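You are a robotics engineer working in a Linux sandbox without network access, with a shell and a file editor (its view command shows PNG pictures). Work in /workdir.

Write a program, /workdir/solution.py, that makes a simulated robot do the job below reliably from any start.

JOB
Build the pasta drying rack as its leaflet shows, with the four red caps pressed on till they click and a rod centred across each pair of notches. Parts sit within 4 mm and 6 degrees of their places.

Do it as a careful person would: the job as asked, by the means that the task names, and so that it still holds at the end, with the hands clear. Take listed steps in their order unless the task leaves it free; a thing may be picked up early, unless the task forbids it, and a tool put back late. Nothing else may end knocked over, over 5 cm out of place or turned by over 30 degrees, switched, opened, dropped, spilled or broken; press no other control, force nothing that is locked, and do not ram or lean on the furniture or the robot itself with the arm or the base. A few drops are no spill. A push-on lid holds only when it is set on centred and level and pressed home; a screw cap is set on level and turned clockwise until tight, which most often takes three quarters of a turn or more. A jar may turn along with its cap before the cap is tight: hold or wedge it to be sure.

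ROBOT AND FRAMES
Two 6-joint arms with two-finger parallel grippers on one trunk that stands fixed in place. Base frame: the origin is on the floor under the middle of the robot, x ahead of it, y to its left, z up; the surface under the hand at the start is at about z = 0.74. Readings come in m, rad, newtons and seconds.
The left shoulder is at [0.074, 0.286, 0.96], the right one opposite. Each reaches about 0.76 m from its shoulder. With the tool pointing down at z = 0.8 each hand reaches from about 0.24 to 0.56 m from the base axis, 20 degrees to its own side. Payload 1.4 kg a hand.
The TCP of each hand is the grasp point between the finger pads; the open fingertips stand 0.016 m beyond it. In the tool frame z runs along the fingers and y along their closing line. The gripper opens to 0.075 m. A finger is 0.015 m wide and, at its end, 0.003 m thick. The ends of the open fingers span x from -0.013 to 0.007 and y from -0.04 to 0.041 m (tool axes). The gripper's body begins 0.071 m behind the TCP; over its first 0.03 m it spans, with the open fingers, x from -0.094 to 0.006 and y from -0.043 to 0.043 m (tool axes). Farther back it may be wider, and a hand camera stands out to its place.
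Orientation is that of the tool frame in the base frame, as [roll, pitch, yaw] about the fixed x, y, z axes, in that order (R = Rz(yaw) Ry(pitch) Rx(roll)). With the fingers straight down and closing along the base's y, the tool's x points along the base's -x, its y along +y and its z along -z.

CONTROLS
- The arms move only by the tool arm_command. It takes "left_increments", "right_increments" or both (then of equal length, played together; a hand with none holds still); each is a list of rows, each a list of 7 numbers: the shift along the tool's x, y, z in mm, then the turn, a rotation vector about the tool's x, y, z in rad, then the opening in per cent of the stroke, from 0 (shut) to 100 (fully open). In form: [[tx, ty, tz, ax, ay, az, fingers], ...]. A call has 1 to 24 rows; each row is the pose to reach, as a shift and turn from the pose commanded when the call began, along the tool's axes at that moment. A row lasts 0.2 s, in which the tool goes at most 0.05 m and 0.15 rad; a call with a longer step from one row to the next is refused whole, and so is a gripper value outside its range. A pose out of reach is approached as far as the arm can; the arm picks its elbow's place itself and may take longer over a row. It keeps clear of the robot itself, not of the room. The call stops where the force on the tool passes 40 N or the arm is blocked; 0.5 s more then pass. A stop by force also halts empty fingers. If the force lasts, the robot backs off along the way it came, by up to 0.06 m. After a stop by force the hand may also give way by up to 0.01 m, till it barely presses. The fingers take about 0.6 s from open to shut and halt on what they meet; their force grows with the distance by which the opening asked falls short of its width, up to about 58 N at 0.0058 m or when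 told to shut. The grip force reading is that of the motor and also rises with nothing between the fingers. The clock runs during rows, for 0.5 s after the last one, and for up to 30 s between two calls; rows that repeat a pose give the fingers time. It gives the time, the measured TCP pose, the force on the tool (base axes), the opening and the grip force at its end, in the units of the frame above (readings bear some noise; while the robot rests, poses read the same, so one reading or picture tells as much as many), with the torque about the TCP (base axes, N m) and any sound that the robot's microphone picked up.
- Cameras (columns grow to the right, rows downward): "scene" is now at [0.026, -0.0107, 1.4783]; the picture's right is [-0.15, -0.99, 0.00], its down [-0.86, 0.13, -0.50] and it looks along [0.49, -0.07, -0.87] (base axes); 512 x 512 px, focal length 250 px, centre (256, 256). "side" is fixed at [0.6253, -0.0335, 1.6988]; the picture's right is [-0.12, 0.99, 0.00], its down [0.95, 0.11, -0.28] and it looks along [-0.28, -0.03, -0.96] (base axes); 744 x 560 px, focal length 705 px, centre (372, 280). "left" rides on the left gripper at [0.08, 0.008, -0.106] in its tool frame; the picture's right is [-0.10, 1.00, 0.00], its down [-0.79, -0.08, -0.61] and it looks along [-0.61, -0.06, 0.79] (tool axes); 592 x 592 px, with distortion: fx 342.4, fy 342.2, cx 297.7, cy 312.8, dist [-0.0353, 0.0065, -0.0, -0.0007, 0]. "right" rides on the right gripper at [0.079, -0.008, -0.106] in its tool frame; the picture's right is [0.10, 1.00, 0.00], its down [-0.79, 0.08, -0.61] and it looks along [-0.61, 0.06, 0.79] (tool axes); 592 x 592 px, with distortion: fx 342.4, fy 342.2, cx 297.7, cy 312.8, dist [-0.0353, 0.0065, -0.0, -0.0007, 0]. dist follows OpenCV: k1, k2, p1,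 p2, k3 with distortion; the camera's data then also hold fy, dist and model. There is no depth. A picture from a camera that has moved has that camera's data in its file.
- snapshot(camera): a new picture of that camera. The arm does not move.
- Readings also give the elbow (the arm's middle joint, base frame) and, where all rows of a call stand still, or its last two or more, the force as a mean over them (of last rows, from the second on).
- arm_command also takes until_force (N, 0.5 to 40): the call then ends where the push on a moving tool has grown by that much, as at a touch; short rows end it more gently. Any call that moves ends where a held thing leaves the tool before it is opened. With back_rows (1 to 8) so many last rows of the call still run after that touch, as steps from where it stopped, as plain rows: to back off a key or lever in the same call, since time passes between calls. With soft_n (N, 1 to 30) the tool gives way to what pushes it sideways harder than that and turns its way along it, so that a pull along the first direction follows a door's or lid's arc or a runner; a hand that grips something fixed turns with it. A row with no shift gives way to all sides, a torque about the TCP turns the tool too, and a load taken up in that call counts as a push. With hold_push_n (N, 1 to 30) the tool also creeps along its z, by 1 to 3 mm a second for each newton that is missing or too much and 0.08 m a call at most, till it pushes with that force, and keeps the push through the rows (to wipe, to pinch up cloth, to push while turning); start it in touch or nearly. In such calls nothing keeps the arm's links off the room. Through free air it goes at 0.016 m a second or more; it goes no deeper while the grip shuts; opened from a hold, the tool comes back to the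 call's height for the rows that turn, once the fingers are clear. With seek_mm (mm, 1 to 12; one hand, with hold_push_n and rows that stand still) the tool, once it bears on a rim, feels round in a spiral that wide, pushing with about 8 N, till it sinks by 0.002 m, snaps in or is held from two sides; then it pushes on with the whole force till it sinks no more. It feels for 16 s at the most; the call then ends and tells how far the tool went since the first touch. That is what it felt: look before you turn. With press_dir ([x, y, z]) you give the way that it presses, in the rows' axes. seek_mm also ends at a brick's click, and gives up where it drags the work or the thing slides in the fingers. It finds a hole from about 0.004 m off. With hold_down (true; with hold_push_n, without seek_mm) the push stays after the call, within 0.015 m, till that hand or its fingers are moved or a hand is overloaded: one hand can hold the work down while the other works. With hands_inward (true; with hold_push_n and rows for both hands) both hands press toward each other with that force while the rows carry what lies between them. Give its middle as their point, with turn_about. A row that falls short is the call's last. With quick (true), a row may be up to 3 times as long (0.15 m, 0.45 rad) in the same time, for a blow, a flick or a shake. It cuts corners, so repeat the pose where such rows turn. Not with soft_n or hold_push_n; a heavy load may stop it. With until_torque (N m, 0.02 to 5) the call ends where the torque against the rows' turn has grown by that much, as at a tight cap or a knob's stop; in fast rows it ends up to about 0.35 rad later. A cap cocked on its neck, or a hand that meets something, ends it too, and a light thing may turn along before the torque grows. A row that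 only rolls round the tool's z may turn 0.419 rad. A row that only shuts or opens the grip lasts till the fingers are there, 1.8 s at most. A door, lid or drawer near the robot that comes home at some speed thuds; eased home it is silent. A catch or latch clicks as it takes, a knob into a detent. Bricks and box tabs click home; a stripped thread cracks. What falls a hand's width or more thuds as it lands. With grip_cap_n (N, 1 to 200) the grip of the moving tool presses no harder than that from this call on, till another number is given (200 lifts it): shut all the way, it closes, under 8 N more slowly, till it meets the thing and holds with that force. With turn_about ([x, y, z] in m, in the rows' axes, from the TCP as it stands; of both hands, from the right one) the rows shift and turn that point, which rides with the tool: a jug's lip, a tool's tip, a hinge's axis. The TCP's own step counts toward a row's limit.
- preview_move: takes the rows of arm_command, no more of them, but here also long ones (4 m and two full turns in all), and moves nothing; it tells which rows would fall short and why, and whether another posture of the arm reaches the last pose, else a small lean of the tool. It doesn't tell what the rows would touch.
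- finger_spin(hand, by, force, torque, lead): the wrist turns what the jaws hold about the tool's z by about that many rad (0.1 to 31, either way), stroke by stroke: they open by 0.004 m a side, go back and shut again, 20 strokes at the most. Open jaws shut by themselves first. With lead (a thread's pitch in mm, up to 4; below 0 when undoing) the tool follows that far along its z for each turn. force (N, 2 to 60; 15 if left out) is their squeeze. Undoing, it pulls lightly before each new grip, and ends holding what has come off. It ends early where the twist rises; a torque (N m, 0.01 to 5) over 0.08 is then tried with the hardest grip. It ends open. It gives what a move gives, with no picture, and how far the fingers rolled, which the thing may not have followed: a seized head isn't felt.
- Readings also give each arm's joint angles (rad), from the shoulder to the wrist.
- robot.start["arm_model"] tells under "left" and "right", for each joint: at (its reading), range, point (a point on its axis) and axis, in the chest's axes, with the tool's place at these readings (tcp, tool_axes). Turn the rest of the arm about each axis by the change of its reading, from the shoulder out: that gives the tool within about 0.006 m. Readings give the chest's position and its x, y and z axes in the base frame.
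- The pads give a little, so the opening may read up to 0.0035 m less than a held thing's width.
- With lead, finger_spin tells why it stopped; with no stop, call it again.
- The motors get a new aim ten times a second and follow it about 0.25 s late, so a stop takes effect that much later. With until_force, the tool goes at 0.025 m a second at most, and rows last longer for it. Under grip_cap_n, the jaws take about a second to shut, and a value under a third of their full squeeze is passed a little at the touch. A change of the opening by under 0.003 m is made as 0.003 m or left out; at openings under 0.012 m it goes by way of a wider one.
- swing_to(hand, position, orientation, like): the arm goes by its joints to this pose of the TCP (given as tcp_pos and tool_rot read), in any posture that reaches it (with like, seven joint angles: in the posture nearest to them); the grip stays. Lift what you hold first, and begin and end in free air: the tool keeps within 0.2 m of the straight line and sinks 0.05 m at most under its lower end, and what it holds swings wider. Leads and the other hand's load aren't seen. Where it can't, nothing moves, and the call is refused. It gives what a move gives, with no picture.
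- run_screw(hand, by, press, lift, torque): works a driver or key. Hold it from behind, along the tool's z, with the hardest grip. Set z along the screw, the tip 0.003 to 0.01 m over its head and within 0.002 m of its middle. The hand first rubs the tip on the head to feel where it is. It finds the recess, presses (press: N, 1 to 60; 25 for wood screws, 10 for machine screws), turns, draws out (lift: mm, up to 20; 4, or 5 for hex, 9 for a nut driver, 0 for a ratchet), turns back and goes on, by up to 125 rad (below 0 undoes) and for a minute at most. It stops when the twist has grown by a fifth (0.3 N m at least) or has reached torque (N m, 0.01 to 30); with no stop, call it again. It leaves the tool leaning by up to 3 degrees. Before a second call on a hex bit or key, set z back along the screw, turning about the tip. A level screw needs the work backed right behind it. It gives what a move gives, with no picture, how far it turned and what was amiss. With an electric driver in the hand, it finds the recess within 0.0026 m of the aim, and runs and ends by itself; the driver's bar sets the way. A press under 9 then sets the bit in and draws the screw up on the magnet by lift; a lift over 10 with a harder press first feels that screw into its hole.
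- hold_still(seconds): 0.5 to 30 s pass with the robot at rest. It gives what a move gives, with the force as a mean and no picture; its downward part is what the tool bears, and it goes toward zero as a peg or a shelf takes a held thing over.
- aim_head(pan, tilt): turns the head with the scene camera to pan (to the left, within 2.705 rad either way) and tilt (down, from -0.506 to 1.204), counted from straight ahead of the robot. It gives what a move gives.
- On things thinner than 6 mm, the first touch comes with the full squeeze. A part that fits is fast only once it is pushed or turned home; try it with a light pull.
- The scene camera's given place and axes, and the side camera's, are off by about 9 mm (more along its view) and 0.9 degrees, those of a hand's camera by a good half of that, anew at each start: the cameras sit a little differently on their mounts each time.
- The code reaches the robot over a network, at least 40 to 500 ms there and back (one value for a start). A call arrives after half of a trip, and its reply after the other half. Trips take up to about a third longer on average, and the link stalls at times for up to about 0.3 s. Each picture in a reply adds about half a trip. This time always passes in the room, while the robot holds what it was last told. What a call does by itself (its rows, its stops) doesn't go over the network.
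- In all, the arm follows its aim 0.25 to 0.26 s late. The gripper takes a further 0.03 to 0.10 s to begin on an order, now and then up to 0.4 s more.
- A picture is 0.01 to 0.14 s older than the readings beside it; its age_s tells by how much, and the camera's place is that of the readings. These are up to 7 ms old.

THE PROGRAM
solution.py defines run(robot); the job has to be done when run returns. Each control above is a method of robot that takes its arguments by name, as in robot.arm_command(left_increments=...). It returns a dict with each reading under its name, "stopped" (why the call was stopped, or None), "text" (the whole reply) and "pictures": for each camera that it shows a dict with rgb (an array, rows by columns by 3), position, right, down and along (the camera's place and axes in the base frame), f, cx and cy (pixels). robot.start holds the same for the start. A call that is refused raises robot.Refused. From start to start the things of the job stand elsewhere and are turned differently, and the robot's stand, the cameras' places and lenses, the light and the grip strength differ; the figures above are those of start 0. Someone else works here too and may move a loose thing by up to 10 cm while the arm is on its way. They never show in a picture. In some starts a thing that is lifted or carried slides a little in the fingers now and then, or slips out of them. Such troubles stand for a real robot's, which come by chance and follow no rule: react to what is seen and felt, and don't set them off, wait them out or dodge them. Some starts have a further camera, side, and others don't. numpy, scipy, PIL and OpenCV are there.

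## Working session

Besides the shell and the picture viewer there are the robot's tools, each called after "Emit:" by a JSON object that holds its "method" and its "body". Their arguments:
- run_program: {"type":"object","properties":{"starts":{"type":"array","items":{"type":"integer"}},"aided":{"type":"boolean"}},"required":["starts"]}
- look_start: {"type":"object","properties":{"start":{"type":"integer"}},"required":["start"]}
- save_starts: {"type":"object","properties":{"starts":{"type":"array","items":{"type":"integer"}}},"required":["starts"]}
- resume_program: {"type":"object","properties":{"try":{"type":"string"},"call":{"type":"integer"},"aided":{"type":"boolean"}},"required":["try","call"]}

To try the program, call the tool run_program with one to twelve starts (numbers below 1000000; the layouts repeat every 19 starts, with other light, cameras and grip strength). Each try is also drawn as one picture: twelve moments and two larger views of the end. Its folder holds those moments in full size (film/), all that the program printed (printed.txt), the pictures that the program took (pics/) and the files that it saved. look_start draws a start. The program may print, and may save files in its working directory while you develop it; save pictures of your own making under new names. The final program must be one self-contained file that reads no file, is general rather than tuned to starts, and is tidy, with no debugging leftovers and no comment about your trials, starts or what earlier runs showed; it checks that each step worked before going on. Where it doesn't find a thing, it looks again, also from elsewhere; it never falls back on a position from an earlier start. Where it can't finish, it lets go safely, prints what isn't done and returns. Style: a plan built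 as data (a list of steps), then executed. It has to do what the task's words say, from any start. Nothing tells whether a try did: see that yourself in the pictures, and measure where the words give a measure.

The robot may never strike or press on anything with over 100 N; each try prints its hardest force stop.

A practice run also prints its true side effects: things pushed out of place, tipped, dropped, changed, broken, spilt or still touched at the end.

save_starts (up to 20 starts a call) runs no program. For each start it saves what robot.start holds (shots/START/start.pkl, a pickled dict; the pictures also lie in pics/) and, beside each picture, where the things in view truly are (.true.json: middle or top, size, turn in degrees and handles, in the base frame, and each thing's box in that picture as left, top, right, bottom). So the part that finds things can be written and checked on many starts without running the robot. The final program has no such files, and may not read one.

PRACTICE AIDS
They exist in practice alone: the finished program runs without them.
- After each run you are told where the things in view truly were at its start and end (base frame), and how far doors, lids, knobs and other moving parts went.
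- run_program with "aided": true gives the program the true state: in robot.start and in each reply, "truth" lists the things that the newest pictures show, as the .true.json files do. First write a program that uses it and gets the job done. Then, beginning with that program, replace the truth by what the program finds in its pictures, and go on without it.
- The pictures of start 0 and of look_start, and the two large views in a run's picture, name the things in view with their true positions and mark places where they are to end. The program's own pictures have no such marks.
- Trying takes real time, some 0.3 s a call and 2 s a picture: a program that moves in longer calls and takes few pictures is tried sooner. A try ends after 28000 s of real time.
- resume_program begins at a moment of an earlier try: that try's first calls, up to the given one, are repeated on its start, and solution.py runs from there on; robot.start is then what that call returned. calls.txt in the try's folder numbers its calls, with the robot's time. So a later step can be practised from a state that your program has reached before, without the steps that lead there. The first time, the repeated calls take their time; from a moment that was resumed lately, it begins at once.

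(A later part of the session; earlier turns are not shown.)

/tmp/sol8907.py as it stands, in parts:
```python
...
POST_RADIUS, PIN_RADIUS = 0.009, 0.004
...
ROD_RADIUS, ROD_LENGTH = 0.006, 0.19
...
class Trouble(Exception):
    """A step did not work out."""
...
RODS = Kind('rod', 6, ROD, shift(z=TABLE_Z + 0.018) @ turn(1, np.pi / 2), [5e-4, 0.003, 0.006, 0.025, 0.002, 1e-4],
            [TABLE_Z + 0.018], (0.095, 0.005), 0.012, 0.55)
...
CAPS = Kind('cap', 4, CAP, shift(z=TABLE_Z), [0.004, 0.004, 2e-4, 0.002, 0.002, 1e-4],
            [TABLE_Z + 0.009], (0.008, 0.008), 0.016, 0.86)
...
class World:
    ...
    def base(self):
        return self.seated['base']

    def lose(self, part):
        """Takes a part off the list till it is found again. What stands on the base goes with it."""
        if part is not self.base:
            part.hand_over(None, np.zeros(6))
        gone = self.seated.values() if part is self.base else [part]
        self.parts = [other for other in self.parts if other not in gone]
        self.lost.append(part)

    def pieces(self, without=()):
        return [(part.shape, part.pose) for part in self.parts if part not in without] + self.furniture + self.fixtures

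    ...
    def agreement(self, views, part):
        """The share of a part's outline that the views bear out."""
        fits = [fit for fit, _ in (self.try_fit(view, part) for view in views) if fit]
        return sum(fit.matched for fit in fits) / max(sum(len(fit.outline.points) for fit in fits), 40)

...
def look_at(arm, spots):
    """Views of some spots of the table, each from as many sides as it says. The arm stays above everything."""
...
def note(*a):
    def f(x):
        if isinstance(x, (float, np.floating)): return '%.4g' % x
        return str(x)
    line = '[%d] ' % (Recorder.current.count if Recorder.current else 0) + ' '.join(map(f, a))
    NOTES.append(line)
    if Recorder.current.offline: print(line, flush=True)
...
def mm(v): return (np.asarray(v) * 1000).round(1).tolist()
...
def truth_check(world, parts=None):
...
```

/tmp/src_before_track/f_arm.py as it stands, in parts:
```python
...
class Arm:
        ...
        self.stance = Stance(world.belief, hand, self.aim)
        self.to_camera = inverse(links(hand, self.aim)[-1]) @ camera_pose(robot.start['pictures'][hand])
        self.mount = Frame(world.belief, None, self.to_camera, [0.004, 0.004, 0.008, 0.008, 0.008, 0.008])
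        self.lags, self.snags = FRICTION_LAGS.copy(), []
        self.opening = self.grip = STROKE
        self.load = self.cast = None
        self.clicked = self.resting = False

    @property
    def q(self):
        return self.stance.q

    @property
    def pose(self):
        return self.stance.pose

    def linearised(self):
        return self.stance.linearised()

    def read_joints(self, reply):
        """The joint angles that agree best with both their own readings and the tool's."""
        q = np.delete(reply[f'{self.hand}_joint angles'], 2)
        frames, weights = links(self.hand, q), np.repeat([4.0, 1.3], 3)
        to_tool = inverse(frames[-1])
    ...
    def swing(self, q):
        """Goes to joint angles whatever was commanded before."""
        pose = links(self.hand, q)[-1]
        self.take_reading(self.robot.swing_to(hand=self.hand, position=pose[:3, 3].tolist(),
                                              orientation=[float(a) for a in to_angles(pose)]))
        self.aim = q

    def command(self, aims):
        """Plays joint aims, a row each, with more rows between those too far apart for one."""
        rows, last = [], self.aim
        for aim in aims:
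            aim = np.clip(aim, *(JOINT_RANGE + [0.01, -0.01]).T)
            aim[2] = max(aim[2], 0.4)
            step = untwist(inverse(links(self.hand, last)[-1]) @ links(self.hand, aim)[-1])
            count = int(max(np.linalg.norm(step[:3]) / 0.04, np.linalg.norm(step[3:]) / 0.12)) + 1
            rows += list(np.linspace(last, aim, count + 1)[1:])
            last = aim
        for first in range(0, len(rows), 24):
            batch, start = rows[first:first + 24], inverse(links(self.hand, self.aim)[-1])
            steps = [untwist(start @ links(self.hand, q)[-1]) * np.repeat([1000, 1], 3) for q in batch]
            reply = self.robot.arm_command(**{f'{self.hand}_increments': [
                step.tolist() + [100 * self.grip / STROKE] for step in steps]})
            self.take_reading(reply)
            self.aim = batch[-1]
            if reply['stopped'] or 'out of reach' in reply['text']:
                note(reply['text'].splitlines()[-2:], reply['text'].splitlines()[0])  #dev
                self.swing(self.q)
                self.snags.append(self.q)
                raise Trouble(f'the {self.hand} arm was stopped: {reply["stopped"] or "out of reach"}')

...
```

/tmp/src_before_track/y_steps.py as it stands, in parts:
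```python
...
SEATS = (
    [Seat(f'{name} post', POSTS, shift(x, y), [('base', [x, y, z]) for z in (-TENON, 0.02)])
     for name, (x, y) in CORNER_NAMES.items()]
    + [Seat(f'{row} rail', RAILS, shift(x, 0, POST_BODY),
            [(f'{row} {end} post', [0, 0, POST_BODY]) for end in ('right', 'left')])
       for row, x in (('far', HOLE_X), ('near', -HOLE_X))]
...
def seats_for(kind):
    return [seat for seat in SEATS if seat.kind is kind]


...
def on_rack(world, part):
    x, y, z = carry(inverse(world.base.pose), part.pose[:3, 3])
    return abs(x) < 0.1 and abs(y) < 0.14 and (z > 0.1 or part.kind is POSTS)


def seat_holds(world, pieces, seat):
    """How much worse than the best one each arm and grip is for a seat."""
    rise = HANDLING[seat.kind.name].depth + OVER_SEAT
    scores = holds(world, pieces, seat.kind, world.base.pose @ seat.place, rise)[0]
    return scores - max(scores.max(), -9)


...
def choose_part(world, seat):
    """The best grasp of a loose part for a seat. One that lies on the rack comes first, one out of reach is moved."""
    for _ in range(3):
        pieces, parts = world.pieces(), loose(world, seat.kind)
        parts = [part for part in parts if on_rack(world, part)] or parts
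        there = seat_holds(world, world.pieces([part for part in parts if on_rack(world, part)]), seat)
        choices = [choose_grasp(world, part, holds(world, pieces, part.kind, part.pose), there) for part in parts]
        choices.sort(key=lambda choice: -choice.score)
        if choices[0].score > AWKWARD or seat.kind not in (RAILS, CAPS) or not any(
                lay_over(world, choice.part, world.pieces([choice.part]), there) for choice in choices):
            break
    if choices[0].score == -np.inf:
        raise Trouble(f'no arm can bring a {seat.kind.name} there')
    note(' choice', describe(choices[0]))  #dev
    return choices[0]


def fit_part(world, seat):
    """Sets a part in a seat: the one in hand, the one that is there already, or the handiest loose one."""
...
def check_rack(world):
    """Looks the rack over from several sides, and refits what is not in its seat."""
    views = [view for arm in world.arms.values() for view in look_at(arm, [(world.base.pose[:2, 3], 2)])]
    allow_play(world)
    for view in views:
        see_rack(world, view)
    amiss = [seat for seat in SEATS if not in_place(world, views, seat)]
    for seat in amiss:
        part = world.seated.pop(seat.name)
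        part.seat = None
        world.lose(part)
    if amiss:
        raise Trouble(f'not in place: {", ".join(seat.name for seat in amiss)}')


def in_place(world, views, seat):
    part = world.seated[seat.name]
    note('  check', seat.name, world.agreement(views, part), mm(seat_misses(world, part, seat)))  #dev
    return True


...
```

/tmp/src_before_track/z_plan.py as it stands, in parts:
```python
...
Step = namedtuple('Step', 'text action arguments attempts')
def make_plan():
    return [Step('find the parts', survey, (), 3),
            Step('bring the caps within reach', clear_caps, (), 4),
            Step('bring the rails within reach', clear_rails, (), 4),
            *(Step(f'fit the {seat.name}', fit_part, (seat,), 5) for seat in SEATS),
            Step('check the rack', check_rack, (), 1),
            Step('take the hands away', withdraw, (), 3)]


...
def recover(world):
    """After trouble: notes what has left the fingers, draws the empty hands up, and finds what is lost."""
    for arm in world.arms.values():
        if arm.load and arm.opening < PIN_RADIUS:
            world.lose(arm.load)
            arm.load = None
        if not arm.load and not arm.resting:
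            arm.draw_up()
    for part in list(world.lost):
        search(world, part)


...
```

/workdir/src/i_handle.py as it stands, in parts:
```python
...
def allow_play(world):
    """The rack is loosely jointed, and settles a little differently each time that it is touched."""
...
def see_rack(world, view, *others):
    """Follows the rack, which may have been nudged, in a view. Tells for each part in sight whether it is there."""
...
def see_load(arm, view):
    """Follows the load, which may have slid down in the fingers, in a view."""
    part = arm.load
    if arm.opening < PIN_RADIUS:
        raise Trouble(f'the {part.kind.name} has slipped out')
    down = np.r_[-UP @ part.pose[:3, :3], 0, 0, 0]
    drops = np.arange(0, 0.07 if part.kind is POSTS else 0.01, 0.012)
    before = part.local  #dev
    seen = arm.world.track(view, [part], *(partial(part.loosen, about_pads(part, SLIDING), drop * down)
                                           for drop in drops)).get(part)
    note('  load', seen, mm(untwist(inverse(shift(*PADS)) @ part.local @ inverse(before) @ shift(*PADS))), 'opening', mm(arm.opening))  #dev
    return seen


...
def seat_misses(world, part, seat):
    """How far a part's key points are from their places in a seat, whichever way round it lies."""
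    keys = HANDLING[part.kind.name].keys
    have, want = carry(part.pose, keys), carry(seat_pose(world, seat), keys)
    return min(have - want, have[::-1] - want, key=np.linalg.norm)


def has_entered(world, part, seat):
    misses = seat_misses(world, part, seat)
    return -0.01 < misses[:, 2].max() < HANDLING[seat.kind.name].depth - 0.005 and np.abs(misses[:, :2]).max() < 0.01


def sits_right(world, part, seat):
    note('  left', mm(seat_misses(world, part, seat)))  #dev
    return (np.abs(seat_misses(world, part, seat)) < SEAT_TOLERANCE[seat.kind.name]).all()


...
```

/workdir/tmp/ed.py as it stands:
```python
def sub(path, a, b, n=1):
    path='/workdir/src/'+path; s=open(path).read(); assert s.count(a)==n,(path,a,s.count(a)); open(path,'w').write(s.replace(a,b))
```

```bash
cd /workdir && python3 tmp/s.py 022 027; cat tmp/dry.py
```

```text
022_start1 last 7 t ('331.3', '66.48') pecks {} X {} 3[51]slid[6, 0, 11, 4, -15, 4] 6[185]slid[1, 0, 4, -6, 27, 2] 6[189]slid[3, 0, -2, -1, 178, 2] 
    7[245] TROUBLE fit the far rail the right arm does not settle
022_start2 last 18 t ('1132', '257.9') pecks {3: 2, 4: 2, 6: 2} X {15: 3, 17: 4} 1[36]lay 3[81]slid[1, 0, 3, -1, -12, -5] 6[286]slid[0, 0, 6, -3, -1, -4] 8[356]lay
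022_start3 last 8 t ('425.1', '109.7') pecks {4: 2} X {} 1[36]lay 1[52]slid[-3, 2, 6, -3, 59, 7] 1[56]slid[3, 0, -5, 0, -78, 0] 5[183]slid[1, 0, 3, -2, -10, -2] 8[278]lay 
    8[313] TROUBLE fit the near rail the right arm was stopped: stopped in row 6 (right hand): the held thing left the tool; the commanded pose is now the measured one
022_start4 last 18 t ('1350', '222.4') pecks {5: 2} X {6: 2, 13: 3} 
    0[36] TROUBLE find the parts not every cap is seen 3[85]slid[0, 0, 4, 4, 2, -4] 8[281]lay
022_start5 last 18 t ('1163', '198.3') pecks {5: 3} X {12: 1} 
    0[36] TROUBLE find the parts not every cap is seen 5[173]slid[1, -1, 4, -8, -10, 5] 8[280]lay
022_start6 last 13 t ('915.1', '243') pecks {10: 2, 13: 8} X {3: 1, 4: 8, 5: 6, 6: 11, 7: 12, 8: 7, 9: 11, 10: 14, 11: 7, 12: 7, 13: 40} 
    0[36] TROUBLE find the parts not every cap is seen 1[70]lay 3[150]slid[2, 0, -1, -2, 122, 0] 8[303]lay 13[653]slid[0, 0, 0, 0, -51, -1] 
    13[653] TROUBLE fit the rod 1 the rod does not go in
027_start7 last 20 t ('981.7', '207.1') pecks {4: 2, 6: 2} X {19: 1} 2[36]lay 2[64]lay 15[579]slid[0, 0, 5, 1, 35, -4] 
    17[649] TROUBLE fit the rod 5 the rod does not sit right
027_start8 last 0 t ('199.3', '6.067') pecks {} X {} 
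    0[36] TROUBLE find the parts the base is not seen 
    0[72] TROUBLE find the parts the base is not seen 
    0[108] TROUBLE find the parts the base is not seen
027_start10 last 20 t ('1258', '238.4') pecks {4: 2} X {19: 2} 1[36]lay 
    1[42] TROUBLE bring the caps within reach the cap is not where it was 1[62]lay 2[94]lay 2[119]lay 2[141]lay 4[220]slid[-3, 1, 3, 1, 22, -2]
027_start11 last 20 t ('1028', '276.5') pecks {18: 3} X {14: 1, 15: 3, 16: 7, 17: 6, 18: 20, 19: 2} 8[194]lay 13[433]slid[0, -3, 0, -1, 4, -6] 13[438]slid[-2, 0, 3, 2, -9, 6] 13[442]load False 13[446]load False 16[532]load False 16[534]load False 16[536]load False 16[540]load False 16[542]load False 16[544]load False 16[546]load False 17[582]load False 18[601]slid[4, 1, 4, -8, 17, -42] 18[610]load False 18[618]load False 18[620]load False 18[622]load False 18[624]load False 18[626]load False 18[628]load False 18[630]load False 18[632]load False 18[634]load False 18[636]slid[-1, -1, 4, 4, -106, 5] 18[640]load False 18[642]load False 18[652]load False 18[656]load False 18[664]load False
027_start12 last 8 t ('590.7', '127.3') pecks {5: 2} X {} 1[36]lay 2[64]lay 2[88]lay 2[110]lay 
    4[173] TROUBLE fit the far right post the post is not where it was 
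    8[331] TROUBLE fit the near rail the rail is not where it was 8[341]lay 
    8[350] TROUBLE fit the near rail something is in the way of the right hand 8[352]lay 
    8[360] TROUBLE fit the near rail something is in the way of the right hand 8[362]lay 
    8[370] TROUBLE fit the near rail something is in the way of the right hand 8[372]lay 
    8[380] TROUBLE fit the near rail something is in the way of the right hand
027_start13 last 20 t ('1071', '220.9') pecks {5: 2} X {19: 1} 8[228]lay 9[320]blocked 
    10[344] TROUBLE fit the far right cap something is in the way of the right hand 
    10[349] TROUBLE fit the far right cap something is in the way of the right hand 
    10[354] TROUBLE fit the far right cap something is in the way of the right hand 
    12[408] TROUBLE fit the near right cap something is in the way of the right hand 
    12[417] TROUBLE fit the near right cap something is in the way of the right hand 
    12[428] TROUBLE fit the near right cap something is in the way of the right hand 15[556]slid[2, 4, 1, -1, -3, 10] 15[560]slid[-3, -1, 2, -2, -42, -6]
027_start14 last 20 t ('1152', '239') pecks {3: 2, 4: 2, 6: 2} X {9: 1, 12: 2, 14: 1, 19: 1} 8[254]lay 
    9[322] TROUBLE fit the far left cap the cap is not where it was 
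    9[378] TROUBLE fit the far left cap the right arm does not reach there 14[522]slid[4, 0, 7, -1, 117, -2] 14[539]slid[2, 0, -2, -2, -51, -7] 14[545]slid[-1, 0, 1, 6, 61, 12]
027_start15 last 20 t ('1148', '254.5') pecks {3: 3, 11: 2} X {11: 1, 16: 3, 17: 4, 18: 2} 
    0[36] TROUBLE find the parts the views of the base do not agree 1[72]lay 9[402]blocked 13[577]slid[3, 0, 1, -1, -33, 2] 13[579]load False 13[581]slid[-3, 0, -1, 0, 36, -2] 14[609]load False 15[645]load False 16[682]load False 16[684]load False 17[711]load False 18[744]load False 18[746]load False
027_start16 last 20 t ('976.3', '204.4') pecks {5: 2} X {19: 1} 8[216]lay 
    8[220] TROUBLE fit the near rail the rail is not where it was
027_start17 last 8 t ('443.2', '69.54') pecks {} X {} 
    7[188] TROUBLE fit the far rail the rail is not where it was 7[214]slid[0, 3, 0, 3, -9, 1] 
    8[247] TROUBLE fit the near rail the right arm was stopped: out of reach 
    8[258] TROUBLE fit the near rail the right arm was stopped: out of reach 
    8[269] TROUBLE fit the near rail the right arm was stopped: out of reach 
    8[280] TROUBLE fit the near rail the right arm was stopped: out of reach 
    8[291] TROUBLE fit the near rail the right arm was stopped: out of reach
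"""dry.py start[:seed] ... : the whole plan on an ideal robot with ideal sight; reports grasps, troubles and the least gaps"""
import sys, os, time, pickle, glob, json; sys.path.insert(0,'/workdir'); import build
open('/tmp/dry_sol%d.py'%os.getpid(),'w').write(build.source()); exec(compile(build.source(),'/tmp/dry_sol%d.py'%os.getpid(),'exec'))
OUT=[]; STATE={}
def note(*a):
    if os.environ.get('N') and a[0].strip() in('choice','layover','TROUBLE'): print(*a)
    if a[0].strip() in ('choice','layover'):
        w=a[1].split(); OUT.append(('>' if 'lay' in a[0] else '')+w[0][0]+w[6]+('e' if w[-1]=='end' else '')+(':'+w[1][1:4] if float(w[1])<-1.1 else '')+('@%d'%a[2][0] if len(a)>2 else ''))
    if a[0]=='TROUBLE' and 'not where it was' not in str(a[2]): OUT.append('<%s>'%a[2])
def truth_check(*a): pass
class Fake:
    class Refused(Exception): pass
    offline=True
def load(s):
    files=sorted(f for f in glob.glob('/workdir/runs/*_start*/state01.pkl') if int(f.split('start')[1].split('/')[0])%19==s%19)
    names=named()
    class U(pickle.Unpickler):
        def persistent_load(self,k): return Fake if k=='robot' else names[k]
    W,_=U(open(files[-1],'rb')).load()
    W.__dict__.setdefault("searches",1); W.__dict__.setdefault("lost",[]); W.add_furniture(); W.fixtures=World().fixtures; W.headroom=[]; W.belief.cov*=0; W.belief.cov+=1e-8*np.eye(len(W.belief.cov))
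    for a in W.arms.values(): a.snags=[]; a.clicked=False; a.lags=a.lags*0; a.stance.q=joints_for(a.hand,hand_pose((0.24,-0.44*SIDE[a.hand],1.04),-0.65*SIDE[a.hand],0.2)); a.aim=a.q; a.resting=True
    return W
NAMES={id(v):k for k,v in list(globals().items()) if isinstance(v,Shape)}; NAMES[id(HEADROOM[0])]='HEAD'
def audit(arm,q):
    W=arm.world; true=arm.stance.true_joints(q); tool=arm.stance.pose_at(q); own=arm_pieces(arm.hand,true,arm.opening,tool)
    if STATE.get('scene') is None: STATE['scene']=arm.obstacles()
    sc=STATE['scene']; extra=np.zeros((0,3)); snags,arm.snags=arm.snags,[]; g=arm.gap(sc,q,arm.opening,extra); arm.snags=snags
    if g<0.003:
        for n,(sh,po) in zip('ffpcwl',own):
            for o in sc.pieces+([(UPPER_LINK,links(arm.hand,true)[1])] if n not in 'wl' else []):
                d=Scene([o]).gap(carry(po,sh.skin))
                if n!='f': d=Scene([(sh,po)]).gap(Scene([o]).slender,d)
                if d<(0.003 if n!='f' else -0.001) and not (n=='f' and o[0].colour!=OTHER and np.linalg.norm(o[1][:3,3]-STATE.get('target',UP))<0.004):
                    k=n+NAMES.get(id(o[0]),'?'); STATE['gaps'][k]=min(STATE['gaps'].get(k,1),d)
    if arm.load:
        for o in sc.pieces:
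            d=Scene([o]).gap(carry(tool@arm.load.local,arm.load.shape.skin))
            if d<0.001 and STATE.get('free'): k='L'+NAMES.get(id(o[0]),'?'); STATE['gaps'][k]=min(STATE['gaps'].get(k,1),d)
def command(self,aims):
    STATE['scene']=None
    for aim in aims:
        if os.environ.get('A') and joint_distance(aim,STATE.get('q',aim*0))>0.008: audit(self,aim); STATE['q']=aim
    self.aim=np.array(aims[-1]); self.stance.q=self.aim.copy(); self.resting=False
    self.opening=self.grip if self.grip else STATE['width']-0.0015
def steer(self,pose,points,free=True): self.command([self.readings_for(pose)])
go0=Arm.go
def go(self,goal):
    STATE['free']=True
    try: go0(self,goal)
    finally: STATE['free']=False
Arm.command=command; Arm.steer=steer; Arm.picture=lambda *a,**k:None; Arm.go=go; Arm.set_grip=lambda self,w:(setattr(self,'grip',min(w,STROKE)),self.command([self.aim]))
def track(self,view,parts,*doubts):
    if STATE.get('move') is not None and parts==[STATE['move']]:
        STATE['move']=None; return {parts[0]:False}
    return {p:True for p in parts}
World.track=track; World.agreement=lambda *a:1.0
def elsewhere(W,part):
    sc=Scene([p for p in W.pieces([part]) if p[0] is not TABLE]); R=STATE['random']
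    for _ in range(200):
        a,r=R.uniform(0,7),R.uniform(0.03,0.1); pose=shift(r*np.cos(a),r*np.sin(a))@part.pose@turn(2,R.normal(0,0.1)); sk=carry(pose,part.shape.skin)
        if sc.gap(sk)>0.01 and sk[:,0].min()>float(os.environ.get('X0',0.2)): return pose
def find_again(self,views,part):
    part.put(None,STATE.pop('to',part.pose),np.zeros(6)); self.parts=self.parts+[part]; self.lost.remove(part); return True
World.find_again=find_again
take0=take_hold
def take_hold(arm,part,grip,spin):
    STATE['width']=HANDLING[part.kind.name].width; STATE['target']=part.pose[:3,3]
    if part.kind.name==STATE.get('kind') and part.pose[2,3]<TABLE_Z+0.005:
        STATE['skip']-=1
        if STATE['skip']<0:
            to=elsewhere(arm.world,part); STATE['kind']=None
            if to is not None: STATE['move'],STATE['to']=part,to; OUT.append('MOVE%s'%[int(x) for x in mm(to[:2,3])])
    take0(arm,part,grip,spin)
def press_on(self): self.lower(0); self.arm.clicked=True
Fitting.press_on=press_on
let0=let_go
def let_go(arm): STATE['target']=arm.load.pose[:3,3]; let0(arm)
def allow_play(W): pass
def tie_down(W,p): p.put(W.base,inverse(W.base.pose)@p.pose,np.zeros(6))
def fake_survey(W):
    f,W.furniture=W.furniture,[]; parts,W.parts=W.parts,[]
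    for hand,spots in SURVEY.items(): OUT.append(str(len(look_at(W.arms[hand],spots))))
    W.furniture,W.parts=f,parts
if __name__=='__main__':
  for arg in sys.argv[1:]:
    s,*seed=map(int,arg.split(':')); STATE.clear(); OUT.clear(); t=time.time()
    try: W=load(s)
    except IndexError: print(s,'no state'); continue
    if seed: R=STATE['random']=np.random.default_rng(seed[0]*100+s); STATE['kind']=('rail','cap')[seed[0]%2]; STATE['skip']=R.integers(2 if seed[0]%2==0 else 4)
    plan=make_plan(); plan[0]=plan[0]._replace(action=fake_survey); ok=True
    for n,step in enumerate(plan):
        if n>=int(os.environ.get('STOP',99 if not seed else 13 if seed[0]%2 else 9)): break
        if seed and (n==0 or n==1 and STATE['kind']=='rail'): continue
        if n in(1,2,3,7,9,13,19): OUT.append('|')
        STATE['gaps']={}; so,sys.stdout=sys.stdout,(sys.stdout if os.environ.get('N') else io.StringIO()); ok=carry_out(Fake,W,step); sys.stdout=so
        if STATE['gaps']: OUT.append('{'+','.join('%s%d'%(k,round(1000*v)) for k,v in STATE['gaps'].items())+'}')
        if not ok: OUT.append('FAILED %d'%n); break
    print(arg,*OUT,'%.0fs'%(time.time()-t),flush=True)
```

```bash
cd /workdir && cat > tmp/e7.py <<'EOF'
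from ed import sub
sub('y_steps.py', '''    """Looks the rack over from several sides, and refits what is not in its seat."""
    views = [view for arm in world.arms.values() for view in look_at(arm, [(world.base.pose[:2, 3], 2)])]
    allow_play(world)
    for view in views:
        see_rack(world, view)
    amiss = [seat for seat in SEATS if not in_place(world, views, seat)]
    for seat in amiss:
        part = world.seated.pop(seat.name)
        part.seat = None
        world.lose(part)
    if amiss:
        raise Trouble(f'not in place: {", ".join(seat.name for seat in amiss)}')


def in_place(world, views, seat):
    part = world.seated[seat.name]
    note('  check', seat.name, world.agreement(views, part), mm(seat_misses(world, part, seat)))  #dev
    return True
''', '''    """Looks the caps and rods over from several sides, after fitting again those that an earlier look found amiss."""
    seats = seats_for(CAPS) + seats_for(RODS)
    for seat in seats:
        fit_part(world, seat)
    views = [view for arm in world.arms.values() for view in look_at(arm, [(world.base.pose[:2, 3], 2)])]
    allow_play(world)
    for view in views:
        see_rack(world, view)
    for seat in seats:
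        part = world.seated[seat.name]
        seen = world.agreement(views, part) > 0.4
        note('  check', seat.name, world.agreement(views, part), mm(seat_misses(world, part, seat)))  #dev
        if not seen or part.kind is RODS and not sits_right(world, part, seat):
            world.seated.pop(seat.name).seat = None
        if not seen:
            world.lose(part)
    truth_check(world)  #dev
    amiss = [seat.name for seat in seats if seat.name not in world.seated]
    if amiss:
        raise Trouble(f'not in place: {", ".join(amiss)}')
''')
sub('y_steps.py', '''        parts = [part for part in parts if on_rack(world, part)] or parts
        there = seat_holds(world, world.pieces([part for part in parts if on_rack(world, part)]), seat)
''', '''        astray = [part for part in parts if on_rack(world, part)]
        astray = [part for part in astray if has_entered(world, part, seat)] or astray
        parts, there = astray or parts, seat_holds(world, world.pieces(astray), seat)
''')
sub('z_plan.py', "Step('check the rack', check_rack, (), 1)", "Step('check the rack', check_rack, (), 4)")
sub('f_arm.py', '''                self.swing(self.q)
                self.snags.append(self.q)
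''', '''                self.swing(self.q)
                self.snags += [] if self.emptied else [self.q]
''')
sub('f_arm.py', '''    def linearised(self):
        return self.stance.linearised()
''', '''    @property
    def emptied(self):
        """Whether the load has slipped out of the fingers."""
        return self.load is not None and self.opening < ROD_RADIUS

    def linearised(self):
        return self.stance.linearised()
''')
sub('i_handle.py', "    if arm.opening < PIN_RADIUS:\n", "    if arm.emptied:\n")
sub('z_plan.py', "        if arm.load and arm.opening < PIN_RADIUS:\n", "        if arm.emptied:\n")
EOF
cd tmp && python3 e7.py && cd .. && python3 build.py && tmp/dd.sh 3 10 15:1 4:1 | cut -c1-400
```

```text
2103 lines
3 9 7 | >r32@286 | >r12@466 >r0@364 | r44 r20 r32 r28 | r40:1.2 l36:1.2 | l40 r24 l20 r40 | l28e l24e l24e l20e l20e l20e | 62s
4:1 | | | r36 r16 r24 r24 | r32 >r-4@330 r16 | l36 r24 r28 MOVE[608, -361] r28 r-12 24s
10 9 7 | | >r4@416 >r-8:1.7@330 | r40 r20 r24 r24 | r36:1.1 r20 | l40 r20 l48:1.1 r-28:1.6 | l16e l12 l8 l12 l8 l16 | 38s
15:1 | >r28@392 | | r40 r24 r28 r32 | r36:1.1 r20 | r44 r28 MOVE[361, -380] r28 r28 r36 34s
```

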